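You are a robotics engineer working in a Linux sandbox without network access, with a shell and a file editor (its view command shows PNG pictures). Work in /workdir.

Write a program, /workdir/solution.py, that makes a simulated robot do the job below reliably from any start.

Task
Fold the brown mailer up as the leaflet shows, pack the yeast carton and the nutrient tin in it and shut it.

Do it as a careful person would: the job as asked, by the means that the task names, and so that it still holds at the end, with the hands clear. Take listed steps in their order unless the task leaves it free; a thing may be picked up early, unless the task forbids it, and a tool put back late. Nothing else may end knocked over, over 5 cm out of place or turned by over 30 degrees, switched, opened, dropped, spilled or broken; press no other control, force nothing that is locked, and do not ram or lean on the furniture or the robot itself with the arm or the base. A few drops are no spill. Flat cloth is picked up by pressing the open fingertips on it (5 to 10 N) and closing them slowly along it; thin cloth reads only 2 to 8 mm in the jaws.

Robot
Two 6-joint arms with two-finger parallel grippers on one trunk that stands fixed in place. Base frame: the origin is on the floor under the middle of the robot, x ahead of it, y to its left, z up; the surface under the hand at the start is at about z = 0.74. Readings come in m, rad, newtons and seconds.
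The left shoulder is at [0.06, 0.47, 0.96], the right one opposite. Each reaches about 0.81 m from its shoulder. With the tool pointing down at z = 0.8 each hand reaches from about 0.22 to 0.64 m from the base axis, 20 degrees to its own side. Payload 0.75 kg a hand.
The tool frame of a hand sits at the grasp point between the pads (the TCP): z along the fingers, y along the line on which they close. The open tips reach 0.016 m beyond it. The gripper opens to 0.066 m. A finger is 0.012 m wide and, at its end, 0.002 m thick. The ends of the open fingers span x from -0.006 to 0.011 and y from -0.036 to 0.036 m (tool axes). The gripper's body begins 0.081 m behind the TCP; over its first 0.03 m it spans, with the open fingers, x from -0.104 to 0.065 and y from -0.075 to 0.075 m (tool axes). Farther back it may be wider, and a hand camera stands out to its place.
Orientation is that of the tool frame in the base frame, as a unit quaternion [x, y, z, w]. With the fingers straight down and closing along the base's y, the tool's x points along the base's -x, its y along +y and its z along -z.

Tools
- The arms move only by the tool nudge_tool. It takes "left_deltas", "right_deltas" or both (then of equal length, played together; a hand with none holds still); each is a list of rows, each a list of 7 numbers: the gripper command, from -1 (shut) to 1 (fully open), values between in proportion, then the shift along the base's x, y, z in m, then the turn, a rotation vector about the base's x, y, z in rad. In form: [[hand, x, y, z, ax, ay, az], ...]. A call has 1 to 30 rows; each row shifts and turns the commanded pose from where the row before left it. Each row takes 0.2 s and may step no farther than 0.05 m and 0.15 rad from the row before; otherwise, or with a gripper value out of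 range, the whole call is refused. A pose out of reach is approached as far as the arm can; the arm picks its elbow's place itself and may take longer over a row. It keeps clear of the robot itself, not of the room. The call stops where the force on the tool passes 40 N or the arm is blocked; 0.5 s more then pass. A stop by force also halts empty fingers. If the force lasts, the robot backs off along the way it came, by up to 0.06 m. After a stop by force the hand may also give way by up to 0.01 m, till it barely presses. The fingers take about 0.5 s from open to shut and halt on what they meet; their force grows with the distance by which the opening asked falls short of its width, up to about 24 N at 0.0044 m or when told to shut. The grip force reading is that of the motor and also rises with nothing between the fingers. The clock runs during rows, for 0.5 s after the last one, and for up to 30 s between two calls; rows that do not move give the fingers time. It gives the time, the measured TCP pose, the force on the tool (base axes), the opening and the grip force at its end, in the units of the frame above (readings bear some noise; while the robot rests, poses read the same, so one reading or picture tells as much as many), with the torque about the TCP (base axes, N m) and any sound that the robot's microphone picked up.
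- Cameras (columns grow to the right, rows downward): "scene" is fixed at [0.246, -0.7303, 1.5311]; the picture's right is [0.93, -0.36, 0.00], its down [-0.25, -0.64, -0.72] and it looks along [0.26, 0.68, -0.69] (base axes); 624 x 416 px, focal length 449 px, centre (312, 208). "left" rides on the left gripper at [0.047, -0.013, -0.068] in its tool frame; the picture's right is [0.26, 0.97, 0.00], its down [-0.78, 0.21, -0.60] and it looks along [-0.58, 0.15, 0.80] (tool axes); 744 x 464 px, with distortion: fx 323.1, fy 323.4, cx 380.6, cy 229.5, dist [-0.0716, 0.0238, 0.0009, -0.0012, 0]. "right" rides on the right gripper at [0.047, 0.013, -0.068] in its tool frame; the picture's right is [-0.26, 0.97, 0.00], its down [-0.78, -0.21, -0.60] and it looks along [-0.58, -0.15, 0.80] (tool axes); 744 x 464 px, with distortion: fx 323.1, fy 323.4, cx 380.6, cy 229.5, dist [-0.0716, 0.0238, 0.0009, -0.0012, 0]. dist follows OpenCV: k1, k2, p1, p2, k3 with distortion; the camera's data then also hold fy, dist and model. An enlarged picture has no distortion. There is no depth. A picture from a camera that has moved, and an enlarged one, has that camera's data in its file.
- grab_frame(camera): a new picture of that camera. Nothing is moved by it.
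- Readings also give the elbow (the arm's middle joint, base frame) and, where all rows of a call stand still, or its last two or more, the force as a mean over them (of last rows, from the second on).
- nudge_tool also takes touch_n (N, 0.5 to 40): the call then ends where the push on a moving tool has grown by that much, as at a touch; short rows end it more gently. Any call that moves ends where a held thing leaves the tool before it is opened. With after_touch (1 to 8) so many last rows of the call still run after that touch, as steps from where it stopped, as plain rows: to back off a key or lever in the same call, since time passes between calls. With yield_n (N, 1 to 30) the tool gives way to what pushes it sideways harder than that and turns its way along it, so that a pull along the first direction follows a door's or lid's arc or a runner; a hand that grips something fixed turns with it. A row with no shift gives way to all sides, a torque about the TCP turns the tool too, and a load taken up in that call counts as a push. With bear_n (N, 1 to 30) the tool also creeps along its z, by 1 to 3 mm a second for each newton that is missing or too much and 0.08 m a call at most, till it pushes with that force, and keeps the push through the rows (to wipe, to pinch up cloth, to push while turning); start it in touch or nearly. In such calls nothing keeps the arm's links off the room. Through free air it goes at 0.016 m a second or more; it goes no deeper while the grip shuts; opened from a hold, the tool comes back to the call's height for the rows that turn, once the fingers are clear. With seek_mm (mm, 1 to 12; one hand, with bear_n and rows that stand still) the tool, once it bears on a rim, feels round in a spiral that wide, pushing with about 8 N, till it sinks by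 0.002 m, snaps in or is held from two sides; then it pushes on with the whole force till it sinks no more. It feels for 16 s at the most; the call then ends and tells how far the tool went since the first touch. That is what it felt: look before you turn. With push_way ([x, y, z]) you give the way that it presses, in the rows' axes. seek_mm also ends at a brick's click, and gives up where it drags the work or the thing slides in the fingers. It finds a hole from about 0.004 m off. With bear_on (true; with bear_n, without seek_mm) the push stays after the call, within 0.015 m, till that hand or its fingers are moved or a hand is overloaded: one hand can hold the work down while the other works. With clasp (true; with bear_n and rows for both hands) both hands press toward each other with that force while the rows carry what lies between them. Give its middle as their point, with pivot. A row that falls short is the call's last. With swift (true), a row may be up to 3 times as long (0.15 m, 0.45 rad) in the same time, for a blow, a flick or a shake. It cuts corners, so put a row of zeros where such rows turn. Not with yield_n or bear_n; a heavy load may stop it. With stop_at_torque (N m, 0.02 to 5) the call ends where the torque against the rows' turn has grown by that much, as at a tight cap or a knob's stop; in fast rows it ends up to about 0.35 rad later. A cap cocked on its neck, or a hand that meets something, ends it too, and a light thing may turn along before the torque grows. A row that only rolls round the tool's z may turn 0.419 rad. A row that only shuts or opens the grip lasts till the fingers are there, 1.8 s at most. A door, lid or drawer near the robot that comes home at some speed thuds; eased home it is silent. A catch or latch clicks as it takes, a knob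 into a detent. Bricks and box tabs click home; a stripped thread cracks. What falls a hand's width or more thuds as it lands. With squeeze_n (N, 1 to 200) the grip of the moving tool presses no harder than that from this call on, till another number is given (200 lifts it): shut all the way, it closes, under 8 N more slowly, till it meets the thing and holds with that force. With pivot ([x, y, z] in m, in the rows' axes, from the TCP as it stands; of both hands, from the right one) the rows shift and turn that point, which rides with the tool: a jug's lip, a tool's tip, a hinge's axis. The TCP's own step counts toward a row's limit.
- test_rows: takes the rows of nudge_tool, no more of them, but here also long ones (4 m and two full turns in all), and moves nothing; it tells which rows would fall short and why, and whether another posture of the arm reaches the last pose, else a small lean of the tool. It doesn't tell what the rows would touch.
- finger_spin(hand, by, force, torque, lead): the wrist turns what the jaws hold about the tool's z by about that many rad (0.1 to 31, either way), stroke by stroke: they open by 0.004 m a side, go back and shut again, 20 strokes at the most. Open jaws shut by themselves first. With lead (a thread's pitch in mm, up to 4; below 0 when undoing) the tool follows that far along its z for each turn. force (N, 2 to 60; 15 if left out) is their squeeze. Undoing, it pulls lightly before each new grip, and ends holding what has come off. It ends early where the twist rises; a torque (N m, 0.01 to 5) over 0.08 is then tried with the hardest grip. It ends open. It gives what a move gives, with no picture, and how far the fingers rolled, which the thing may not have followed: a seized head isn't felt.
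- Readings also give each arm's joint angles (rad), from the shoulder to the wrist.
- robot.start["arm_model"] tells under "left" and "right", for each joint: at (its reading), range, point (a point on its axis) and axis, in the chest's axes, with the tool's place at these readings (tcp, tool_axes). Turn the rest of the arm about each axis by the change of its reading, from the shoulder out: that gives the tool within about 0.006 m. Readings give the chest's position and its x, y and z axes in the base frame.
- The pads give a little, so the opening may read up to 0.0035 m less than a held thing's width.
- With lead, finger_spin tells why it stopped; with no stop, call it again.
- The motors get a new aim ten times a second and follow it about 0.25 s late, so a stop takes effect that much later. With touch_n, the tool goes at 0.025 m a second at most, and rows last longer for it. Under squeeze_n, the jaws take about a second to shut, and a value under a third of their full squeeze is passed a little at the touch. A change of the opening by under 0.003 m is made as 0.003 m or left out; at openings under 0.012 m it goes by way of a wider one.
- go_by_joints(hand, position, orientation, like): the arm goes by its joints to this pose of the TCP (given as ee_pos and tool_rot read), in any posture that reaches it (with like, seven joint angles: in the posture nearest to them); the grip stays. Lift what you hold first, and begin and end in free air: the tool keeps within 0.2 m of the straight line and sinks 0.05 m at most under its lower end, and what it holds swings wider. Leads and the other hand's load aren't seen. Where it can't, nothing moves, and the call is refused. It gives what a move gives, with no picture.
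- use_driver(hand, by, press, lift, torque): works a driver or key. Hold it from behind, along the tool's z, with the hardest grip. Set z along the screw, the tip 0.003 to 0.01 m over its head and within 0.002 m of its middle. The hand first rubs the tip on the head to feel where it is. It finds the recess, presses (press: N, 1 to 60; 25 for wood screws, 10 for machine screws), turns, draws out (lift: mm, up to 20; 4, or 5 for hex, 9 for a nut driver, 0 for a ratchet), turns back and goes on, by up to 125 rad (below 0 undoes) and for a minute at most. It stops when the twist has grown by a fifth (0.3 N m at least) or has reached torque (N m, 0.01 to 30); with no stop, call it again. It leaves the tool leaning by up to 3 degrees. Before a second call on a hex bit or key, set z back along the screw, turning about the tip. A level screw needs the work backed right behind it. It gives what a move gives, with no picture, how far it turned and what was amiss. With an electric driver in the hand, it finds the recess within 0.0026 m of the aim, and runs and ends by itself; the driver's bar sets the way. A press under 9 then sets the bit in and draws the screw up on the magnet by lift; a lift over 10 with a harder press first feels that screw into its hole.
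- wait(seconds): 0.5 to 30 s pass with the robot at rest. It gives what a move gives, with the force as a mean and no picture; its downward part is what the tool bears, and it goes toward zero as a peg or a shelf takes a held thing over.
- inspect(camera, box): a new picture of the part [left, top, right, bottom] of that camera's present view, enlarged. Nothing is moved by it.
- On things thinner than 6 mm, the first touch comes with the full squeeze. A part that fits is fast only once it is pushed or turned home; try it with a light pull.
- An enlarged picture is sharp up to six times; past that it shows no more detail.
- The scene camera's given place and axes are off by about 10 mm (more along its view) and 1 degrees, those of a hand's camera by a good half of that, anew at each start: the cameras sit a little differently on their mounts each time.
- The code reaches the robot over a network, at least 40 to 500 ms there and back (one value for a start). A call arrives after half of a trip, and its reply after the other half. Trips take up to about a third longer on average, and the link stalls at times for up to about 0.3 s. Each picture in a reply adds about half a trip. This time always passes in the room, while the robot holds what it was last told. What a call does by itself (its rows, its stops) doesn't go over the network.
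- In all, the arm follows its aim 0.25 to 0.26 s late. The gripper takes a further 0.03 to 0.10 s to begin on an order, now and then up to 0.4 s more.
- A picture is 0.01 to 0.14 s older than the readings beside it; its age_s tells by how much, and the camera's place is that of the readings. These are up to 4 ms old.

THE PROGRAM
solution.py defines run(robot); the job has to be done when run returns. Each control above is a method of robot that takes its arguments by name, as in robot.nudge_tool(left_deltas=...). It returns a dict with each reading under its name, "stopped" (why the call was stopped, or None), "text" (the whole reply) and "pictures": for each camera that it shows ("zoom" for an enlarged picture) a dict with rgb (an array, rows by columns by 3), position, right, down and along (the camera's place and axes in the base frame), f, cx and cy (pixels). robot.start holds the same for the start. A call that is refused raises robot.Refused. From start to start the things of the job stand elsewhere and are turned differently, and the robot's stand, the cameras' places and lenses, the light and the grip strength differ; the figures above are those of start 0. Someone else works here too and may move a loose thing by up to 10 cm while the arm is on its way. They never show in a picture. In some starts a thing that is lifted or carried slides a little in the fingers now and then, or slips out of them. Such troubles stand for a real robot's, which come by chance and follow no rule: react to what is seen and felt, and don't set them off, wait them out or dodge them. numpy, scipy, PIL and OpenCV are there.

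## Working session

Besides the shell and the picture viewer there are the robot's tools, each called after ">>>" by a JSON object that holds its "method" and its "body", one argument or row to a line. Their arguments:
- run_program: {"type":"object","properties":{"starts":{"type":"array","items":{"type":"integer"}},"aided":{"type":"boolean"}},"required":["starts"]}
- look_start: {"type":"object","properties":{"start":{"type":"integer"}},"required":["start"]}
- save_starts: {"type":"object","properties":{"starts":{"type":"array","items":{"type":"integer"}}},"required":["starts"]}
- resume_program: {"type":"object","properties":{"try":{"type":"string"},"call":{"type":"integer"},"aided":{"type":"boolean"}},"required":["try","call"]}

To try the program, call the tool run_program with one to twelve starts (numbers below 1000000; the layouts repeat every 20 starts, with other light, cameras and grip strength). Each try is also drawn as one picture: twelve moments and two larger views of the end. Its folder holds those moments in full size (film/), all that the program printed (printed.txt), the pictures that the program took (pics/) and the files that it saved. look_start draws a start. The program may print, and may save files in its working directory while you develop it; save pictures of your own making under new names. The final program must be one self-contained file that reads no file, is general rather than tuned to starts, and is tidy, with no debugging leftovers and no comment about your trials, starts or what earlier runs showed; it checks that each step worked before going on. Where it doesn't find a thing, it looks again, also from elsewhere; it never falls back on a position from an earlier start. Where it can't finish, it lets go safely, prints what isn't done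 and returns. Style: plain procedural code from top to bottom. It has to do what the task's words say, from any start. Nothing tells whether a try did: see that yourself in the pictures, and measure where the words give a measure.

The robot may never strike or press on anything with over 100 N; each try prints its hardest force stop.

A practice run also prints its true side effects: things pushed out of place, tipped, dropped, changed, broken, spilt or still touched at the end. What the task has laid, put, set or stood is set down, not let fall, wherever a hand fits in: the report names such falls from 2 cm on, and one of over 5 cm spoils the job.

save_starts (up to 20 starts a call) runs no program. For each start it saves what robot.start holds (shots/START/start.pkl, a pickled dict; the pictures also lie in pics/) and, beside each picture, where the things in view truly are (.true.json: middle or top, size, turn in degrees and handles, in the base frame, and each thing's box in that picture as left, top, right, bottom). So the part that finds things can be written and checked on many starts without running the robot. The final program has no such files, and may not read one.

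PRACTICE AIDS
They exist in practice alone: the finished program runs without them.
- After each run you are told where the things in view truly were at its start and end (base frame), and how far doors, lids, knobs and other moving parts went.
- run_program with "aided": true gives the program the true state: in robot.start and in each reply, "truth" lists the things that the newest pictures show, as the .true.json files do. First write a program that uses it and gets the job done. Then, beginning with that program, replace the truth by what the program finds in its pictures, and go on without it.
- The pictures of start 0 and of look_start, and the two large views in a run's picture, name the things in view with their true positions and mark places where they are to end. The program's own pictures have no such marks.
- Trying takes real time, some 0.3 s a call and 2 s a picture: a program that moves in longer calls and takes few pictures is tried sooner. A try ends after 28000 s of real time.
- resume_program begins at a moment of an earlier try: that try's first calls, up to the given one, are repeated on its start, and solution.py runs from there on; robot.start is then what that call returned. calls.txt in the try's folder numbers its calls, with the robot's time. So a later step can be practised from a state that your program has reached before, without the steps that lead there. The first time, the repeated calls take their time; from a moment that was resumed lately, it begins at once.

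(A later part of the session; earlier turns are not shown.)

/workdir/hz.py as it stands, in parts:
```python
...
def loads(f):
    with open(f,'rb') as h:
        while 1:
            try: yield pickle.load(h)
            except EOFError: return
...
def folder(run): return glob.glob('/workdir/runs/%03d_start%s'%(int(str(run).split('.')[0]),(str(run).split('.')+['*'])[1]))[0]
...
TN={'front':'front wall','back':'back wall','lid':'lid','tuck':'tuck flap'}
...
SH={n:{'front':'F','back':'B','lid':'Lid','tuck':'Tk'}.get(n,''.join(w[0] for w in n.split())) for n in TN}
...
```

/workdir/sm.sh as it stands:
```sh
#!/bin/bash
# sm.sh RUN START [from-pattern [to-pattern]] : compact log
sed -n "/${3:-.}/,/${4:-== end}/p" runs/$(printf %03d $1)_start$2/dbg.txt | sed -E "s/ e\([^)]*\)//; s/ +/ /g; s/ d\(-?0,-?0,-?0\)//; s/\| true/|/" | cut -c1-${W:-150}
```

```bash
cd /workdir && cat src/h_job.py; cat hz.py; cat batch_stub.py
```

```text
# ---------------------------------------------------------------- the job

def get_ready():
    """Calibrate the arms on the flat blank, put aside what lies in the way and slide the blank within reach."""
    S.place, S.fold, S.goods = NEAR_PLACE, dict.fromkeys(NAMES[1:], 0.0), {}
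    for hand in HANDS:
        set_up_arm(hand)
    for hand in HANDS:
        take_post(hand, overlooking(hand, 60))
    calibrate_arms()
    for name in GOODS:
        clear_away(name)
    bring(NEAR_PLACE)
    calibrate_arms()


def clear_away(name):
    for _ in range(6):
        find_good(name)
        if abs(S.goods[name][1] - 0.1) > 0.335:
            return
        attempt(move_aside, name)
    raise Unfinished(f"the {name} lies in the way")


def fold_until(crease, least, step, *arguments, most=180):
    """Repeat a step until the crease is seen to rest within these folds."""
    side = crease.split()[0]
    watched = [side + " outer", side + " top"] if crease.endswith(("outer", "inner")) else [crease]
    if crease.endswith(("back ear", "inner")):
        watched.append(side + " wing")
    for _ in range(7):
        if least <= S.fold[crease] <= most:
            return
        attempt(step, *arguments)
        examine(*watched)
    if not least <= S.fold[crease] <= most:
        raise Unfinished(f"the {crease} panel would not stay as it was folded")


def break_back():
    bring(NEAR_PLACE)
    hold("right", 0, 0.01, 90, (0, 25), force=13)
    pry("left", "back", "left wing", (0.2260, 0.105), (-0.944, -0.33), 90, 8, 58)
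    let_go("right")


def break_front():
    bring(FAR_PLACE)
    hold("right", -0.04, -0.074, 0, (0, 32), 0)
    lever("left")
    let_go("right")


def raise_front():
    bring(FAR_PLACE)
    hold("right", 0, -0.19, -90, (0, 15))
    sweep("left", "front", "front", (-0.1217, -0.025), 90, 3, 156, (0, -15))
    let_go("right")


def raise_back():
    bring(FAR_PLACE)
    hold("right", 0, -0.19, -90, (0, 15))
    sweep("left", "back", "left wing", (0.2260, 0.105), 90, 1, 150, (18, 10), 0.02)
    let_go("right")


def fold_ear(hand, wall, place):
    s, ear = SIDE[hand], f"{hand} {wall} ear"
    bring(place)
    hold(OTHER[hand], 0, -s * 0.135, s * 90, (0, s * 20), 0.05)
    if wall == "front":
        twist(hand, ear, (-0.0995, s * 0.132), s * 12, -s, 150)
    else:
        if S.fold[ear] < 40:
            push(hand, ear, (0.081, s * 0.136), grip_pose(-s * 90, (0, -s * 44)), 92, 2)
        push(hand, ear, (0.082, s * 0.136), grip_pose(-s * 90, (np.interp(S.fold["lid"], (1, 9), (26, 33)), 14 * (hand == "right"))), 150, 1)
    let_go(OTHER[hand])


def lift_side(hand):
    bring(MID_PLACE)
    hold_front(OTHER[hand])
    if side_point(hand, {}, 0.2218)[1] < 0.01:
        pry_side(hand)
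    raise_side(hand)
    unpinch(OTHER[hand])


def set_lid_upright():
    hold_front("left")
    straighten_lid("right")
    unpinch("left")


def lock_side(hand):
    """The first side needs the back wall held: leaning back while the side passes the lid's wing,
    upright while the ridge closes over the ear, and eased off the inner wall's edge while the tabs drop in."""
    bring(MID_PLACE)
    if hand == "left":
        pinch("right", *BACK_GRIP, {"back": 1})
    else:
        hold_front("left")
    for back, stage in ((min(84, 88 - S.fold["lid"] / 2), swing_side), (90, lower_side), (85, seat_side)):
        if hand == "left":
            set_back(back)
        stage(hand)
    unpinch(OTHER[hand])


def fold_tray():
    fold_until("back", 18, break_back)
    fold_until("front", 11, break_front)
    fold_until("front", 78, raise_front)
    fold_until("back", 66, raise_back)
    for hand, wall, place in (("left", "back", NEAR_PLACE), ("right", "back", LEFT_PLACE), ("right", "front", MID_PLACE), ("left", "front", MID_PLACE)):
        fold_until(f"{hand} {wall} ear", 65, fold_ear, hand, wall, place)
    for hand in HANDS:
        fold_until(hand + " outer", 28, lift_side, hand)
        fold_until(hand + " inner", 80, lock_side, hand)
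        fold_until("lid", -90, set_lid_upright, most=5 if hand == "left" else 9)
    bring(MID_PLACE)


def pack(name):
    for _ in range(7):
        find_good(name)
        if lies_in_tray(name):
            return
        attempt(put_in_tray, name)
        examine()
    raise Unfinished(f"the {name} does not lie in the tray")


def square_wing(hand):
    bring(MID_PLACE, 1.6)
    hold_ridge(OTHER[hand])
    fold_wing(hand)
    let_go(OTHER[hand])


def square_tuck():
    bring(MID_PLACE, 1.6)
    hold_ridge("right")
    crease_tuck("left")
    let_go("right")


def lower_lid():
    bring(MID_PLACE, 1.6)
    hold_ridge("right")
    shut_lid("left")


def close_mailer():
    for hand in ("right", "left"):
        fold_until(hand + " wing", 72, square_wing, hand)
    fold_until("tuck", 30, square_tuck)
    fold_until("lid", 80, lower_lid)


def run(robot):
    S.robot, S.reply = robot, robot.start
    open_steps = ["folding the mailer", *(f"packing the {name}" for name in GOODS), "shutting the lid"]
    try:
        get_ready()
        fold_tray()
        open_steps.pop(0)
        for name in GOODS:
            pack(name)
            open_steps.pop(0)
        close_mailer()
        print("The mailer is folded, packed and shut.")
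    except (Unfinished, robot.Refused) as trouble:
        withdraw()
        print(f"Not done: {', '.join(open_steps)} ({trouble}).")
"""dev harness: loads src/*.py as one module, counts calls, keeps truth, logs to dbg.txt, snapshots state before each step"""
import os
for k in('OMP_NUM_THREADS','OPENBLAS_NUM_THREADS'): os.environ.setdefault(k,'1')
import glob, pickle, copy, types, sys, numpy as np, cv2, time, traceback
cv2.setNumThreads(1)
np.set_printoptions(precision=1,suppress=True,linewidth=170)
C=types.ModuleType('core');sys.modules['core']=C
for f in sorted(glob.glob('/workdir/src/*.py')): exec(compile(open(f).read(),f,'exec'),C.__dict__)
globals().update({k:v for k,v in C.__dict__.items() if not k.startswith('__') and k!='run'})
D=types.SimpleNamespace(n=0,truth={},seen=[],live=False,fix=False,spy=False,depth=0)
def log(*a):
    if D.live: print('#%d'%D.n,*a,file=open('dbg.txt','a'))
def dump(f,x):
    if D.live: pickle.dump(x,open(f,'ab'))
def loads(f):
    with open(f,'rb') as h:
        while 1:
            try: yield pickle.load(h)
            except EOFError: return
def slim(r): return {k:v for k,v in r.items() if k not in('pictures','truth','text')}
class Proxy:
    def __init__(s,r): s.r=r;s.start=r.start;s.Refused=r.Refused;upd(r.start);D.live=True
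    def __getattr__(s,k):
        def f(**kw):
            try: r=getattr(s.r,k)(**kw)
            except s.r.Refused as e: D.n+=1;log('REFUSED',k,str(e)[:200]);raise
            D.n+=1;upd(r)
            if r.get('stopped'): log('STOP',r['stopped'][:150])
            for l in r['text'].split('\n'):
                if any(w in l.lower() for w in('sound','click','thud','short','heard','out of reach')): log('TXT',l[:200])
            if k=='nudge_tool': dump('log.pk',(D.n,{h:dict(goal=a.goal,told=a.told,sag=a.sag,way=a.way,q=a.q,offset=a.offset) for h,a in S.arm.items()},slim(r),[h for h in HANDS if h+'_deltas' in kw],S.place))
            return r
        return f
def upd(r):
    if r.get('truth'):
        for t in r['truth']: D.truth[t['name'].replace('brown mailer ','')]=dict(t,n=D.n)
        D.seen=[t['name'].replace('brown mailer ','') for t in r['truth']]
_mv=C.make_view
def _make_view(camera,picture):
    if D.live:
        os.makedirs('im',exist_ok=True);cv2.imwrite('im/%d.jpg'%D.n,picture['rgb'][...,::-1],[1,96,cv2.IMWRITE_JPEG_SAMPLING_FACTOR,0x111111])
        dump('views.pk',(D.n,camera,dict(picture,rgb=None),slim(S.reply),(S.arm,S.place,S.fold),D.truth,[f.name for f in traceback.extract_stack() if '/src/' in f.filename]))
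    return _mv(camera,picture)
C.make_view=_make_view
def folder(run): return glob.glob('/workdir/runs/%03d_start%s'%(int(str(run).split('.')[0]),(str(run).split('.')+['*'])[1]))[0]
def marks(run): return list(loads(folder(run)+'/marks.pk'))
def start(robot,run=None,n=None):
    S.robot=Proxy(robot);S.reply=robot.start
    if run is None: return S.robot
    st=[m for m in marks(run) if m['n']==n][0]
    S.__dict__.update(st['S']);D.n=st['n'];D.truth=st['truth']
    if abs(robot.start['time']-S.reply['time'])>20: print('RESUME MISMATCH',D.n,robot.start['time'],S.reply['time'])
def mark(label):
    st={k:v for k,v in S.__dict__.items() if k!='robot'};st['reply']=slim(S.reply);st['heard']=''
    dump('marks.pk',dict(S=st,n=D.n,truth=D.truth,label=label));log('==',label,'t=%d'%S.reply['time'])
TN={'front':'front wall','back':'back wall','lid':'lid','tuck':'tuck flap'}
for h in HANDS: TN.update({h+' front ear':h+' front ear',h+' back ear':h+' back ear',h+' wing':h+' lid wing',h+' outer':h+' outer wall',h+' top':h+' wall top',h+' inner':h+' inner wall'})
SH={n:{'front':'F','back':'B','lid':'Lid','tuck':'Tk'}.get(n,''.join(w[0] for w in n.split())) for n in TN}
def tplace(T=None):
    m=(T or D.truth)['brown mailer'];return np.array([m['centre'][0],m['centre'][1],np.radians(m['yaw']+90)])
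def tfold(T=None):
    T=T or D.truth;return {n:T[t]['now'] if t in T else 0 for n,t in TN.items()}
def mm(p): return '(%s)'%','.join('%.0f'%x for x in np.array(p)*[1000,1000,57.3])
def angs():
    "true folds that changed since last told"
    if 'brown mailer' not in D.truth: return ''
    f=tfold();old=getattr(D,'old',None) or dict.fromkeys(f,0);ch=[n for n in f if abs(f[n]-old[n])>2.5];D.old={n:f[n] if n in ch else old[n] for n in f};m=D.truth['brown mailer']
    return ' '.join('%s=%.0f'%(SH[n],f[n]) for n in ch)+' @'+mm(tplace())+(' tilt%s'%m['tilt'] if m['tilt'] else '')
def local(p): return (p-spot(0,0))@box_axes()
def hand_str(h): return h[0]+str((local(true_pose(h)[0])*1000).round().astype(int)).replace('  ',' ')+'g%.0f/%.0f'%(S.reply[h+'_finger_gap']*1000,S.reply[h+'_finger_force'])
def overlay(view,place=None,fold=None,reach=3):
    im=view.rgb[...,::-1].astype('u1').copy();poses=panel_poses(S.place if place is None else place,fold or S.fold)
    im[view.hidden>0,0]=110
    for p in outline_in(view,poses)[2]: cv2.circle(im,(int(p[0]*16),int(p[1]*16)),14,(0,0,255),-1,cv2.LINE_AA,4)
    for p in match_edges(view,poses,reach).at: cv2.circle(im,(int(p[0]*16),int(p[1]*16)),14,(0,255,0),-1,cv2.LINE_AA,4)
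    return im
def load_views(run,want=lambda n,stack:True):
    "yields (n, view, truth, stack) with S set as it was"
    d=folder(run)
    for n,camera,picture,reply,(arm,place,fold),T,stack in loads(d+'/views.pk'):
        if want(n,stack):
            S.reply,S.arm,S.place,S.fold=reply,arm,place,fold
            yield n,_mv(camera,dict(picture,rgb=cv2.imread(d+'/im/%d.jpg'%n)[...,::-1])),T,stack
def sheet(ims,cols=3,w=500,out='/workdir/v/s1.png'):
    ims=[cv2.resize(i,(w,int(w*0.624)),interpolation=cv2.INTER_AREA) for i in ims];ims+=[ims[0]*0]*(-len(ims)%cols)
    cv2.imwrite(out,np.vstack([np.hstack(ims[i:i+cols]) for i in range(0,len(ims),cols)]))
def wrap(name,before=None,after=None):
    f=getattr(C,name,None)
    if not f: return
    def g(*a,**k):
        if before: before(*a)
        try: r=f(*a,**k)
        except Unfinished as e:
            if not getattr(e,'told',0): e.told=1;log('UNFINISHED',e,' '.join(x.name+':%d'%x.lineno for x in traceback.extract_tb(e.__traceback__) if '/src/' in x.filename),*map(hand_str,HANDS))
            raise
        if after: after(r,*a)
        return r
    setattr(C,name,g);globals()[name]=g
STEPS='calibrate_arms clear_away break_back break_front raise_front raise_back fold_ear lift_side lock_side set_lid_upright pack square_wing square_tuck lower_lid'.split()
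def _spy(h):
    if D.live and D.spy: C.look(h);C.look('scene');log('   spy',hand_str(h),angs())
C.spy=_spy
def instrument():
    for k in STEPS: wrap(k,lambda *a,k=k:mark(' '.join([k]+[x for x in a if isinstance(x,str)])))
    wrap('seat_side',lambda h:mark('seat '+h))
    wrap('fit_mailer',None,lambda r,*a:setattr(D,'fit',r));wrap('judge',None,lambda r,*a:setattr(D,'fit',r))
    def est(names): return ' '.join('%s=%.0f'%(SH[n],D.fit.fold[n]) for n in names)+' n%d/%.2f'%(D.fit.count,D.fit.share)+(' e'+mm(D.fit.place-tplace()) if D.truth else mm(D.fit.place))
    def exam(r,*names):
        log('EXAM',est(dict.fromkeys(names+('front','back','lid'))),'| true',angs())
        if D.truth:
            bad=[n for n,a in tfold().items() if abs(a-S.fold[n])>10 and D.truth.get(TN[n],{}).get('n',0)>=D.n-1]
            if bad: log('MISS',*['%s=%.0f(%.0f)'%(SH[n],S.fold[n],tfold()[n]) for n in bad])
            if D.fix: S.fold.update({n:tfold()[n] for n in bad})
    wrap('examine',None,exam)
    wrap('glance',lambda *a:setattr(D,'was',S.place),lambda r,h,loose={}:log(' glance',est(loose),'d'+mm(S.place-D.was),'|',angs()))
    wrap('fit_arms',None,lambda r,*a:log('CAL',r,*[(S.arm[h].offset*1000).round().astype(int) for h in HANDS],mm(S.place-tplace()) if D.truth else ''))
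    def good(r,view,name):
        t=D.truth.get(name);log(' good',name[-6:],view.camera,None if r is None else mm(r),t and ('true',mm([*t['centre'][:2],np.radians(t['yaw'])]),t['foot_top_z'][0],t['tilt']))
    wrap('good_in',None,good)
    wrap('take',None,lambda r,name:log(' took',r,hand_str(GOODS[name].hand)))
    wrap('withdraw',lambda:log('WITHDRAW'))
    wrap('man_posts',lambda:any(a.adrift for a in S.arm.values()) and log('posts'))
    def spy(r,h,*a):
        if D.spy and len(a)>3: C.look(h);log('  ',[f.name+':%d'%f.lineno for f in traceback.extract_stack() if '/src/' in f.filename][-1],hand_str(h),angs())
    wrap('work',None,spy);wrap('move',None,spy)
def guarded(f):
    def run(robot):
        if robot: instrument()
        try: f(robot)
        except Unfinished as e: print('UNFINISHED',e)
        except Exception: log(traceback.format_exc());print(traceback.format_exc()[-400:])
        if robot: mark('end')
    return run
import sys; sys.path.insert(0,'/workdir')
from hz import *
@guarded
def run(robot):
    D.spy=True
    C.run(start(robot))
```

```bash
cd /workdir; cat src/a_motion.py
```

```text
"""Fold the mailer as its leaflet shows, pack the carton and the tin, and shut the lid.

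Lengths are in metres, folds and leans in degrees. The mailer's frame has its origin on the table
under the middle of the base, u toward the lid, v to the left and z up.
"""
import re
from contextlib import suppress
from copy import copy
from types import SimpleNamespace

import cv2
import numpy as np
from scipy.optimize import least_squares
from scipy.spatial.transform import Rotation

HANDS = ("left", "right")
SIDE = {"left": 1, "right": -1}
OTHER = {"left": "right", "right": "left"}
TABLE = 0.74
UP = np.array([0.0, 0.0, 1.0])

# What the program knows: the robot, its last reply, the arms, the mailer's place and folds, the goods' places,
# the sounds heard, each camera's tint of grey and the hand that is at work.
S = SimpleNamespace(robot=None, reply=None, arm={}, place=None, fold={}, goods={}, heard="", neutral={}, busy=None)


class Unfinished(Exception):
    """A step could not be brought about."""


def turn(vector):
    return Rotation.from_rotvec(vector).as_matrix()


def turn_between(old, new):
    return Rotation.from_matrix(new @ old.T).as_rotvec()


def sin(degrees):
    return np.sin(np.radians(degrees))


def cos(degrees):
    return np.cos(np.radians(degrees))


# ---------------------------------------------------------------- arms

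JOINTS = [0, 1, 3, 4, 5, 6]
TIP = np.array([0.0, 0.0, 0.016])  # from the TCP to the middle between the fingertips
OPEN = 0.066
STIFFNESS = np.array([115, 160, 280, 70, 70, 20])  # N m per rad of lag behind the aim
STICTION = np.array([3, 16, 6, 3, 5, 3]) * 1e-3  # lag that a turning joint keeps
DEAD_BAND = np.array([1.2, 1.2, 1.5, 3, 2.5, 6]) * 1e-3
SAG = np.array([0, -18, -5, 0, 0, 0]) * 1e-3  # lag under the arm's own weight
SAG_DOUBT = np.array([4, 16, 12, 8, 8, 6]) * 1e-3
NO_LOAD = np.zeros(6)


def set_up_arm(hand):
    model = S.reply["arm_model"][hand]
    chest = np.array(S.reply["chest position"]).round(2)
    axes = np.array(model["axis"])[JOINTS]
    S.arm[hand] = SimpleNamespace(
        zero=np.array(model["at"])[JOINTS], limits=np.array(model["range"])[JOINTS],
        points=np.array(model["point"])[JOINTS] + chest, axes=axes / np.linalg.norm(axes, axis=1)[:, None],
        tcp=model["tcp"] + chest, tool=Rotation.from_matrix(np.transpose(model["tool_axes"])).as_matrix(),
        offset=np.zeros(6), mount=np.zeros(6), sag=SAG, gap=OPEN)
    restart_aim(hand)


def forward(arm, q):
    """Fingertip middle, tool axes and Jacobian at the joint angles q."""
    R, t, points, axes = np.eye(3), np.zeros(3), [], []
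    for point, axis, step in zip(arm.points, arm.axes, turn(arm.axes * (q - arm.zero)[:, None])):
        points.append(R @ point + t)
        axes.append(R @ axis)
        t, R = t + R @ (point - step @ point), R @ step
    p = R @ (arm.tcp + arm.tool @ TIP) + t
    return p, R @ arm.tool, np.vstack([np.cross(axes, p - np.array(points)).T, np.transpose(axes)])


def inverse(arm, p, R, q):
    for _ in range(40):
        at, axes, J = forward(arm, q)
        miss = np.r_[p - at, turn_between(axes, R)]
        if np.abs(miss).max() < 1e-5:
            return q
        step = np.linalg.solve(J.T @ J + 1e-6 * np.eye(6), J.T @ miss)
        q = q + step * min(1, 0.3 / np.abs(step).max())
    raise Unfinished("a pose lies out of the arm's reach")


def read_pose(hand):
    R = Rotation.from_quat(S.reply[hand + "_tool_rot"]).as_matrix()
    return S.reply[hand + "_ee_pos"] + R @ TIP, R


def motors(hand):
    return inverse(S.arm[hand], *read_pose(hand), np.array(S.reply[hand + "_joint angles"])[JOINTS])


def true_pose(hand):
    return forward(S.arm[hand], motors(hand) + S.arm[hand].offset)[:2]


def restart_aim(hand, row=NO_LOAD):
    """Take the arm as it stands for what it was told, less what it ran on along the row in which it was stopped."""
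    arm, q = S.arm[hand], motors(hand)
    p, R, J = forward(arm, q + arm.offset)
    lag = np.clip(-1.25 * np.linalg.lstsq(J, row, rcond=0.02)[0], arm.sag - STICTION, arm.sag + STICTION)
    arm.told, arm.q, arm.stuck, arm.way = forward(arm, q + lag)[:2], q, q, np.zeros(6)
    arm.goal, arm.adrift = dict(p=p, R=R, gap=arm.gap, load=NO_LOAD), True


def posture(arm, p, R):
    """The joint angles for a pose, with the wrist bent the usual way."""
    q = inverse(arm, p, R, np.array([np.arctan2(*(p - arm.points[0])[1::-1]) * arm.axes[0, 2], 0.3, 1.4, 0, 1, 0]))
    if q[4] < 0:
        q[3:] = q[3] + np.pi, -q[4], q[5] + np.pi
    return (q + np.pi) % (2 * np.pi) - np.pi


def take_post(hand, pose):
    """Go by the joints to a pose in free air. From then on the arm's commanded pose is known exactly."""
    p, R = pose["p"], pose["R"]
    S.reply = S.robot.go_by_joints(hand=hand, position=(p - R @ TIP).tolist(), orientation=Rotation.from_matrix(R).as_quat().tolist(),
                                   like=np.insert(posture(S.arm[hand], p, R), 2, 0).tolist())
    restart_aim(hand)
    S.arm[hand].told, S.arm[hand].adrift = (p, R), False


def attitude(heading, lean=(0, 0)):
    """Tool pointing down, its camera looking toward heading, then leant so that the fingers point
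    by lean = (along x, along y) degrees away from the vertical."""
    return turn(np.radians([lean[1], -lean[0], 0])) @ turn(UP * np.radians(heading)) @ np.diag([-1.0, 1.0, -1.0])


def heading_and_lean(hand, R):
    """The reverse of attitude, with the heading inside the range of this hand's wrist."""
    level = np.hypot(*R[:2, 2]) + 1e-12
    lean = np.degrees(np.arctan2(level, -R[2, 2])) * R[:2, 2] / level
    x, y, _ = R[:, 0] @ attitude(0, lean)
    least = -180 - 51 * SIDE[hand]
    return np.r_[(np.degrees(np.arctan2(-y, x)) - least) % 360 + least, lean]


def route(hand, *stops, step=0.04):
    """Evenly spaced waypoints through the stops; a stop names what changes of p, R, gap and load, and may set the step."""
    points, last = [], S.arm[hand].goal
    for stop in stops:
        goal = {**last, **stop}
        pace = goal.pop("step", step)
        old, new = heading_and_lean(hand, last["R"]), heading_and_lean(hand, goal["R"])
        count = int(max(np.linalg.norm(goal["p"] - last["p"]) / pace, np.linalg.norm(new - old) / min(7.5, 460 * pace),
                        np.linalg.norm(goal["load"] - last["load"]) / 3) + 0.999) or 1
        for share in np.arange(1, count + 1) / count:
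            point = {key: last[key] + (goal[key] - last[key]) * share for key in ("p", "gap", "load")}
            heading, *lean = old + (new - old) * share
            points.append(dict(point, R=attitude(heading, lean), fold=goal.get("fold"), place=goal.get("place")))
        last = goal
    return points


def joint_path(arm, points):
    path = [arm.q]
    for point in points:
        path.append(inverse(arm, point["p"], point["R"], path[-1] + arm.offset) - arm.offset)
    return path[1:]


def rows_for(arm, points, path):
    """Rows that aim past each waypoint by what the soft joints lag under friction, weight and load."""
    rows, arm.turned = [], np.zeros(6, bool)
    for point, q in zip(points, path):
        ahead = q - arm.stuck
        turning = (np.abs(ahead) > DEAD_BAND) | (ahead * arm.way > 1e-4)
        arm.way, arm.stuck = np.where(turning, np.sign(ahead), arm.way), np.where(turning, q, arm.stuck)
        arm.turned |= turning
        torque = forward(arm, q)[2].T @ point["load"]
        p, R, _ = forward(arm, arm.stuck + arm.sag + STICTION * arm.way + torque / STIFFNESS)
        shift, swing = p - R @ TIP - arm.told[0] + arm.told[1] @ TIP, turn_between(arm.told[1], R)
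        count = int(max(np.linalg.norm(shift) / 0.049, np.linalg.norm(swing) / 0.149)) + 1
        grip = np.clip(2 * point["gap"] / OPEN - 1, -1, 1)
        rows += [np.r_[grip, shift / count, swing / count].tolist()] * count
        arm.told, arm.q, arm.goal, arm.gap = (p, R), q, point, point["gap"]
    return rows


def follow(routes, rest=0, carrying=False, **options):
    """Play the hands' routes together and rest for so many rows. A stop resets the aims of both arms;
    if it was only for card that slid in the jaws, both go on."""
    S.busy = next(iter(routes))
    paths = {hand: joint_path(S.arm[hand], points) for hand, points in routes.items()}
    rows = {hand: rows_for(S.arm[hand], points, paths[hand]) for hand, points in routes.items()}
    count = max(map(len, rows.values())) + rest
    for own in rows.values():
        own += [[own[-1][0]] + [0.0] * 6] * (count - len(own))
    for first in range(0, count, 30):
        S.reply = S.robot.nudge_tool(**{hand + "_deltas": own[first:first + 30] for hand, own in rows.items()}, **options)
        S.heard += S.reply["text"]
        if S.reply["stopped"] or "out of reach" in S.reply["text"]:
            slid = re.search(r"row (\d+).*left the tool", S.reply["stopped"] or "")
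            done = first + int(slid[1]) - 1 if slid else count - 1
            remains = {hand: points[min(done, len(points) - 1):] for hand, points in routes.items()}
            if S.reply["stopped"]:
                remains.setdefault(OTHER[S.busy], [S.arm[OTHER[S.busy]].goal])
            for hand in remains:
                restart_aim(hand, rows[hand][done][1:] if hand in rows else NO_LOAD)
            if carrying or not slid:
                raise Unfinished("a hand was stopped on its way")
            return follow(remains, rest)


def move(hand, *stops, step=0.04, rest=0, **options):
    return follow({hand: route(hand, *stops, step=step)}, rest, **options)


def settle(*hands, within=0.001):
    """In free air, learn the arms' sag from where they rest, and correct until they are at their goals."""
    for _ in range(4):
        off = []
        for hand in hands:
            arm, q = S.arm[hand], motors(hand)
            arm.sag = np.clip(arm.sag + 0.7 * arm.turned * (arm.stuck - q), SAG - SAG_DOUBT, SAG + SAG_DOUBT)
            arm.stuck, arm.turned = q, np.zeros(6, bool)
            if np.linalg.norm(true_pose(hand)[0] - arm.goal["p"]) > within:
                off.append(hand)
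        if not off:
            return
        follow({hand: [S.arm[hand].goal] for hand in off}, rest=1)


def arrive(hand, *stops, within=0.001):
    move(hand, *stops, rest=2)
    settle(hand, within=within)


def backed(pose, by, **more):
    """The pose drawn back along its fingers."""
    return dict(pose, p=pose["p"] - by * pose["R"][:, 2], **more)


def lifted(pose, by, **more):
    return dict(pose, p=pose["p"] + by * UP, **more)


def pushing(force, arm=(0, 0, 0)):
    """The load of a force put out at the end of arm, counted from between the fingertips."""
    return np.r_[force, np.cross(arm, force)]


def pressing(force):
    return pushing(-force * UP)
```

```bash
cd /workdir && for s in 25 26 30 37 38 39 40; do echo "--- $s"; ./sm.sh 62 $s "== lock_side left" "== lift_side right" | head -16; done; echo; echo 61.33; ./sm.sh 61 33 "== lock_side left" "== lift_side right" | head -16
```

```text
--- 25
#416 == lock_side left t=870
#418 glance B=70 n152/0.83 | @(348,90,1)
#425 set_back:233 r[ 27 -100 37]g2/33 B=84 rbe=73 @(352,92,-1)
#429 lead_through:342 l[-17 87 78]g66/0 F=87 lfe=90 lbe=90 lo=90 lt=39 li=25 @(351,91,0)
#431 set_back:233 r[ 22 -101 33]g2/33 B=90 @(351,90,0)
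#433 lead_through:342 l[-18 82 14]g33/0 lt=98 li=60 @(351,91,-1)
#435 set_back:233 r[ 24 -101 36]g2/33 B=86 @(351,91,-1)
#435 == seat left t=912
#436 STOP stopped in row 8 (left hand): the held thing left the tool; the commanded pose is now the measured one
#439 spy l[-17 87 18]g10/3 lt=69 li=109 @(352,88,0)
#442 spy l[-16 85 18]g10/3 @(354,87,0)
#444 TXT heard: click, click
#445 seat_side:382 l[-18 87 14]g9/13 lt=80 li=100 @(352,88,0)
#447 spy l[-18 87 14]g9/13 @(352,88,0)
#454 seat_side:395 l[-40 168 151]g0/26 lt=94 li=86 @(351,90,-1) tilt1
#456 posts
--- 26
#373 == lock_side left t=709
#375 glance B=66 n159/0.85 d(0,1,0) | @(356,94,0)
#379 set_back:233 r[ 27 -100 38]g2/33 B=84 rbe=74 @(359,95,-1)
#382 lead_through:342 l[-19 88 76]g66/0 lfe=90 lbe=90 lo=90 lt=46 li=17 @(359,95,-1)
#384 set_back:233 r[ 23 -101 33]g2/33 @(359,94,-1)
#386 lead_through:342 l[-18 82 15]g34/0 lt=98 li=59 @(359,94,-1)
#388 set_back:233 r[ 25 -101 37]g2/33 @(358,94,-1)
#388 == seat left t=741
#389 STOP stopped in row 9 (left hand): the held thing left the tool; the commanded pose is now the measured one
#392 spy l[-19 89 20]g10/5 lt=69 li=109 @(360,94,-1) tilt1
#395 spy l[-17 88 18]g10/4 @(361,93,-1) tilt1
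#397 TXT heard: click, click
#398 seat_side:382 l[-16 89 15]g9/15 B=87 lt=80 li=100 @(361,93,-1)
#400 spy l[-16 89 15]g9/15 @(361,93,-1)
#408 seat_side:395 l[-41 170 151]g0/26 lt=94 li=86 rbe=71 @(362,99,-4)
#410 posts
--- 30
#353 == lock_side left t=671
#355 glance B=69 n177/0.88 d(0,1,-0) | @(360,92,0)
#359 set_back:233 r[ 26 -101 39]g2/33 B=82 rbe=74 @(362,92,-1)
#363 lead_through:342 l[-20 85 77]g65/0 lfe=90 lbe=90 lo=90 lt=36 li=29 @(360,91,0)
#365 set_back:233 r[ 22 -100 34]g2/33 @(360,91,0)
#367 lead_through:342 l[-19 80 14]g33/1 lt=99 li=60 @(361,91,0)
#369 set_back:233 r[ 21 -101 37]g2/33 @(359,92,-1)
#369 == seat left t=703
#370 STOP stopped in row 8 (left hand): the held thing left the tool; the commanded pose is now the measured one
#373 spy l[-18 88 19]g10/2 B=86 lt=77 li=103 @(363,91,-1) tilt1
#376 spy l[-16 86 18]g10/1 @(365,90,-1) tilt1
#378 TXT heard: click, click
#379 seat_side:382 l[-17 88 13]g9/9 lt=80 li=100 @(363,91,-1)
#381 spy l[-17 88 13]g9/9 @(363,91,-1)
#389 seat_side:395 l[-40 171 151]g0/26 lt=93 li=87 @(364,90,-1) tilt1
#391 posts
--- 37
#397 == lock_side left t=838
#400 glance B=69 n142/0.78 | @(357,87,0)
#404 set_back:233 r[ 25 -101 37]g2/30 F=87 B=85 rbe=75 @(359,87,-1)
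#408 lead_through:342 l[-16 85 77]g66/0 lbe=90 lo=90 lt=35 li=30 @(355,84,1)
#410 set_back:233 r[ 21 -101 33]g2/30 B=91 @(355,84,1)
#412 lead_through:342 l[-18 79 13]g33/1 lt=98 li=59 @(354,87,1)
#415 set_back:233 r[ 19 -100 36]g2/30 @(356,90,-2)
#415 == seat left t=879
#416 STOP stopped in row 8 (left hand): the held thing left the tool; the commanded pose is now the measured one
#417 TXT heard: click, click
#419 spy l[-16 85 19]g10/1 B=88 lt=81 li=99 @(362,83,-1) tilt2
#422 spy l[-12 84 19]g10/2 @(366,82,-1) tilt2
#425 seat_side:382 l[-14 86 15]g9/9 @(364,84,-1) tilt1
#427 spy l[-14 86 15]g9/9 @(364,84,-1) tilt1
#434 seat_side:395 l[-39 168 152]g0/24 lt=86 li=94 @(364,84,-1)
#436 posts
--- 38
#359 == lock_side left t=704
#361 glance B=68 n113/0.88 d(-1,0,0) | @(361,79,-2)
#369 set_back:233 r[ 26 -102 34]g2/22 B=84 rbe=75 @(363,77,-2)
#373 lead_through:342 l[-19 87 75]g66/0 lfe=90 lbe=90 lo=90 lt=44 li=21 @(361,76,-1)
#375 set_back:233 r[ 21 -103 30]g2/22 @(360,75,-1)
#377 lead_through:342 l[-18 78 14]g34/2 lt=99 li=60 @(360,75,-1)
#380 set_back:233 r[ 21 -101 32]g2/22 @(359,78,-2)
#380 == seat left t=743
#381 STOP stopped in row 9 (left hand): the held thing left the tool; the commanded pose is now the measured one
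#382 TXT heard: click, click
#384 spy l[-19 89 18]g10/1 B=87 lt=80 li=100 @(361,79,-1)
#387 spy l[-18 88 16]g10/0 @(362,77,-1) tilt1
#390 seat_side:382 l[-17 89 10]g9/9 @(362,80,-1) tilt1
#392 spy l[-17 89 10]g9/9 @(362,80,-1) tilt1
#399 seat_side:395 l[-39 170 152]g0/17 lt=94 li=86 rbe=72 @(368,83,-5) tilt1
#401 posts
--- 39
#443 == lock_side left t=861
#449 glance B=70 n146/0.75 d(-2,1,0) | @(361,90,-1)
#457 set_back:233 r[ 26 -100 37]g2/29 B=83 rbe=76 @(360,90,0)
#461 lead_through:342 l[-18 86 77]g66/0 lfe=90 lbe=90 lo=90 lt=39 li=22 @(358,88,1)
#463 set_back:233 r[ 22 -100 32]g2/29 @(358,88,1)
#465 lead_through:342 l[-16 80 15]g34/1 lt=99 li=60 @(359,89,1)
#467 set_back:233 r[ 23 -101 35]g2/29 @(358,89,0)
#467 == seat left t=905
#468 STOP stopped in row 8 (left hand): the held thing left the tool; the commanded pose is now the measured one
#471 spy l[-18 88 20]g8/24 B=86 lt=70 li=110 @(358,91,0) tilt1
#474 spy l[-17 89 18]g8/24 @(358,91,0) tilt1
#476 TXT heard: click, click
#477 seat_side:382 l[-19 89 14]g9/10 lt=80 li=100 @(357,91,0)
#479 spy l[-19 89 14]g9/10 @(357,91,0)
#486 seat_side:395 l[-39 171 152]g0/23 lt=95 li=85 @(358,90,1) tilt1
#488 posts
--- 40
#367 == lock_side left t=698
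#369 glance B=70 n137/0.71 d(1,-1,-0) | @(351,89,1)
#373 set_back:233 r[ 24 -102 37]g2/22 B=83 rbe=74 @(351,88,1)
#378 lead_through:342 l[-19 86 74]g66/0 lfe=90 lbe=90 lo=90 lt=46 li=20 @(350,87,1)
#380 set_back:233 r[ 20 -103 32]g2/22 @(349,86,2)
#382 lead_through:342 l[-18 81 13]g34/1 lt=99 li=60 @(349,88,1)
#384 set_back:233 r[ 22 -102 35]g2/22 @(349,88,1)
#384 == seat left t=733
#385 STOP stopped in row 9 (left hand): the held thing left the tool; the commanded pose is now the measured one
#388 spy l[-17 88 20]g10/2 B=87 lt=69 li=109 @(351,89,1) tilt2
#391 spy l[-15 87 19]g10/2 @(353,87,1) tilt1
#393 TXT heard: click, click
#394 seat_side:382 l[-17 90 14]g9/10 lt=80 li=100 @(351,89,1)
#396 spy l[-17 90 14]g9/10 @(351,89,1)
#403 seat_side:395 l[-39 170 150]g0/18 lt=94 li=86 @(353,88,1)
#405 posts

61.33
#371 == lock_side left t=806
#373 glance B=70 n171/0.79 d(-0,2,0) | @(354,99,2)
#377 set_back:233 r[ 26 -100 38]g2/26 B=84 rbe=75 @(354,98,2)
#381 lead_through:342 l[-18 86 77]g66/0 lfe=90 lbe=90 lo=90 lt=35 li=29 @(353,97,3)
#383 set_back:233 r[ 22 -100 34]g2/26 B=90 @(352,97,3)
#385 lead_through:342 l[-19 81 13]g33/1 lt=98 li=61 @(352,98,3)
#387 set_back:233 r[ 21 -99 36]g2/26 B=87 @(351,99,2)
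#387 == seat left t=844
#388 STOP stopped in row 9 (left hand): the held thing left the tool; the commanded pose is now the measured one
#389 TXT heard: click, click
#391 spy l[-18 88 18]g10/1 lt=82 li=98 @(353,98,2)
#394 spy l[-16 87 15]g9/1 @(355,97,2)
#397 seat_side:382 l[-17 89 11]g8/14 @(354,98,2)
#399 spy l[-17 89 11]g8/14 @(354,98,2)
#406 seat_side:395 l[-40 169 152]g0/20 lt=95 li=84 @(354,98,2)
#408 posts
```

```bash
cd /workdir && cat t10.py sv.py; cat > t20.py <<'E'
import sys
from hz import *
run,a,b=sys.argv[1],int(sys.argv[2]),int(sys.argv[3])
names=sys.argv[4:] or 'F B Lid lfe lbe lo lt li lw'.split()
inv={v:k for k,v in SH.items()}
for n,camera,picture,reply,(arm,place,fold),T,stack in loads(folder(run)+'/views.pk'):
    if a<=n<=b:
        print(n,camera[0],' '.join('%s=%.1f%s'%(s,T[TN[inv[s]]]['now'],'' if T[TN[inv[s]]]['n']==n else '*') for s in names if TN[inv[s]] in T),np.round(reply['left_force']),np.round(reply['right_force']))
E
python3 t20.py 62.33 360 392; echo; python3 t20.py 61.33 373 400; echo;  python3 t20.py 62.37 400 420
```

```text
"t10.py RUN.START n [names..]: redo the examine that ended at call n, draw result"
from hz import *
inv={v:k for k,v in SH.items()};ims=[]
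run=sys.argv[1];names=[inv[a] for a in sys.argv[2:] if a in inv]
for N in [int(a) for a in sys.argv[2:] if a.isdigit()]:
    vs=[]
    for n,v,T,st in load_views(run,lambda n,st:n in(N-1,N)): vs.append(v)
    free = ["front", "back", "lid"] if S.fold["left inner"] < 80 else ["lid"]
    place=search_place(vs,S.place,S.fold);fold=search_folds(vs,place,S.fold,names)
    fit=fit_mailer(vs,place,fold,dict.fromkeys(names+free,3),(0.006,0.0007,0.003),(12,8,5,3,3))
    print(N,mm(fit.place),fit.count,round(fit.share,2),{SH[k]:(round(fit.fold[k]),round(tfold(T)[k]) if T else 0) for k in fit.fold if k in names+free or T and abs(fit.fold[k]-tfold(T)[k])>3})
    ims+=[overlay(v,fit.place,fit.fold) for v in vs]
sheet(ims,2,744)
"sv.py RUN.START n1 n2 ... : sheet of the views taken at these call numbers (o = overlay, cN = columns)"
from hz import *
ov='o' in sys.argv;cols=([int(a[1:]) for a in sys.argv if a[0]=='c' and a[1:].isdigit()]+[3])[0];jobs=[]
for a in sys.argv[1:]:
    if '.' in a: jobs.append((a,[]))
    elif a.isdigit(): jobs[-1][1].append(int(a))
ims=[]
for run,want in jobs:
  for n,v,T,st in load_views(run,lambda n,st:n in want):
    im=overlay(v) if ov else v.rgb[...,::-1].astype('u1').copy()
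    cv2.putText(im,'%s %d %s'%(run,n,v.camera),(8,24),0,0.8,(0,255,255),2);ims.append(im)
sheet(ims,cols,1480//cols if cols>1 else 744)
360 r F=86.5 B=69.2 Lid=2.2 lfe=86.5 lbe=84.5 lo=38.0* lt=1.3* li=8.7 lw=1.3* [-0. -2. -8.] [2. 2. 5.]
364 r F=86.5 B=84.5 Lid=2.2 lfe=86.4* lbe=84.5 lo=38.0* lt=1.3* li=8.7 lw=1.3 [ 0. -1. -7.] [ 6. 11.  2.]
368 l F=86.5* B=84.9 Lid=2.2* lfe=90.1 lbe=90.1 lo=90.4 lt=36.4 li=28.6 lw=1.3 [-8. 10.  5.] [ 6. 10.  2.]
370 r F=86.5* B=91.3 Lid=2.2* lfe=90.0 lbe=90.0 lo=90.4 lt=36.6 li=28.6 lw=-2.3 [-7.  9.  5.] [ 5. 11.  2.]
372 l F=86.2 B=91.3 Lid=2.2* lfe=89.4 lbe=89.5 lo=88.9 lt=73.9 li=86.9 lw=-2.3* [-6.  8.  4.] [ 5. 11.  1.]
375 r F=86.2 B=86.5 Lid=2.2* lfe=89.4 lbe=89.4 lo=88.5 lt=73.1 li=88.5 lw=-2.3* [  8. -11.  -6.] [ -8. -12.   8.]
377 l F=86.2 B=87.4 Lid=2.2* lfe=89.6 lbe=89.6 lo=89.9 lt=70.4 li=109.6 lw=-2.3* [  7. -11.  -7.] [ -6. -10.   9.]
378 s F=86.2 B=87.4 Lid=2.2* lfe=89.6* lbe=89.6* lo=89.9 lt=70.4 li=109.6 lw=-1.4 [  7. -11.  -7.] [ -6. -10.   9.]
380 l F=86.2 B=87.6 Lid=2.2* lfe=89.6* lbe=89.6* lo=89.9 lt=70.4 li=109.7 lw=-1.4 [-2.  2.  6.] [-6. -8.  9.]
381 s F=86.2 B=87.6 Lid=2.2* lfe=89.6* lbe=89.6* lo=89.9 lt=70.4 li=109.7 lw=-1.4 [-2.  2.  6.] [-6. -8.  9.]
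384 l F=86.2 B=87.8 Lid=2.2* lfe=89.6* lbe=89.6* lo=89.9 lt=71.4 li=108.7 lw=-1.4 [ 3. -4. -8.] [-5. -5.  8.]
385 l F=86.2 B=87.8 Lid=2.2* lfe=89.6* lbe=89.6* lo=89.9 lt=71.4 li=108.7 lw=-1.4 [ 3. -4. -8.] [-5. -5.  8.]
386 s F=86.2 B=87.8 Lid=2.2* lfe=89.6* lbe=89.6* lo=89.9 lt=71.4 li=108.7 lw=-1.4 [ 3. -4. -8.] [-5. -5.  8.]
389 l F=86.2 B=87.8 Lid=2.2* lfe=89.6* lbe=89.6* lo=90.0 lt=68.3 li=111.7 lw=-1.4 [ 4. -6. -2.] [-6. -5.  8.]
390 s F=86.2 B=87.8 Lid=2.2* lfe=89.6* lbe=89.6* lo=90.0 lt=68.3 li=111.7 lw=-1.4 [ 4. -6. -2.] [-6. -5.  8.]
392 l F=86.2 B=88.1 Lid=2.2* lfe=89.6* lbe=89.6* lo=90.0 lt=68.3 li=111.7 lw=-1.4 [-2.  2.  7.] [-5. -5.  9.]

373 r F=87.2 B=69.2 Lid=2.6 lfe=85.1* lbe=84.3 lo=37.2* lt=5.3* li=12.2 lw=0.2 [ 0. -1. -8.] [3. 3. 5.]
377 r F=87.2 B=84.0 Lid=2.6 lfe=85.1* lbe=84.3 lo=37.2* lt=5.3* li=12.2 lw=0.2 [ 1. -1. -8.] [ 8. 12.  2.]
381 l F=87.2* B=84.3 Lid=2.6* lfe=90.1 lbe=90.1 lo=90.4 lt=35.1 li=28.9 lw=0.2 [-6.  9.  6.] [6. 7. 1.]
383 r F=87.2* B=90.2 Lid=2.6* lfe=90.0 lbe=90.0 lo=90.4 lt=35.1 li=28.9 lw=0.2 [-7.  9.  4.] [6. 8. 0.]
385 l F=86.2 B=90.3 Lid=2.6* lfe=89.4 lbe=89.5 lo=89.0 lt=98.0 li=61.2 lw=0.2* [-6.  7.  5.] [5. 8. 1.]
387 r F=86.2 B=86.6 Lid=2.6* lfe=89.4 lbe=89.4 lo=88.9 lt=97.6 li=60.2 lw=0.2* [-5.  6.  3.] [-8. -9. 10.]
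390 l F=87.4 B=87.5 Lid=2.6* lfe=89.5 lbe=89.5 lo=89.6 lt=81.5 li=98.1 lw=0.2* [ 5. -6. -1.] [-2. -3.  1.]
391 s F=87.4 B=87.5 Lid=2.6* lfe=89.5* lbe=89.5* lo=89.6 lt=81.5 li=98.1 lw=0.2 [ 5. -6. -1.] [-2. -3.  1.]
393 l F=87.8 B=87.6 Lid=2.6* lfe=89.5* lbe=89.5* lo=89.6 lt=82.2 li=98.1 lw=0.2 [-3.  4.  5.] [-1. -4.  0.]
394 s F=87.8 B=87.6 Lid=2.6* lfe=89.5* lbe=89.5* lo=89.6 lt=82.2 li=98.1 lw=0.2 [-3.  4.  5.] [-1. -4.  0.]
397 l F=87.8 B=87.7 Lid=2.6* lfe=89.5* lbe=89.5* lo=89.6 lt=82.5 li=97.9 lw=0.2 [ 0. -0. -8.] [-2. -4.  0.]
398 l F=87.8 B=87.7 Lid=2.6* lfe=89.5* lbe=89.5* lo=89.6 lt=82.5 li=97.9 lw=0.2 [ 0. -0. -8.] [-2. -4.  0.]
399 s F=87.8 B=87.7 Lid=2.6* lfe=89.5* lbe=89.5* lo=89.6 lt=82.5 li=97.9 lw=0.2 [ 0. -0. -8.] [-2. -4.  0.]

400 r F=87.4 B=68.8 Lid=3.5 lfe=87.5* lbe=83.1 lo=38.7* lt=1.2* li=7.7 lw=1.3* [ 2. -2. -8.] [3. 4. 5.]
404 r F=87.3 B=84.6 Lid=3.5 lfe=87.5* lbe=83.1* lo=38.7* lt=1.2* li=7.7 lw=1.3 [ 2. -2. -7.] [10. 14.  0.]
408 l F=87.3* B=85.1 Lid=3.5* lfe=90.0 lbe=90.1 lo=90.4 lt=34.8 li=29.9 lw=1.3* [-6.  9.  5.] [ 8. 12. -0.]
410 r F=87.3* B=90.7 Lid=3.5* lfe=90.0 lbe=90.0 lo=90.4 lt=34.9 li=29.8 lw=1.3* [-6.  8.  5.] [7. 8. 1.]
412 l F=87.2 B=90.7* Lid=3.5* lfe=89.6 lbe=89.5 lo=89.0 lt=98.1 li=59.4 lw=1.3* [-5.  8.  4.] [ 3.  9. -1.]
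415 r F=87.2 B=90.7* Lid=3.5* lfe=89.4 lbe=89.4 lo=88.9 lt=97.6 li=59.4 lw=1.3* [ 5. -8. -6.] [-6. -8. -0.]
418 l F=87.6 B=90.7* Lid=3.5* lfe=89.5 lbe=89.5 lo=89.7 lt=81.0 li=99.1 lw=1.3* [-4.  4. -3.] [6. 9. 1.]
419 s F=87.6 B=87.7 Lid=3.5* lfe=89.5* lbe=89.5* lo=89.7 lt=81.0 li=99.1 lw=0.9 [-4.  4. -3.] [6. 9. 1.]
```

```bash
cd /workdir && python3 sv.py 62.33 368 370 372 377 378 385 c3
```

```text
(no output)
```

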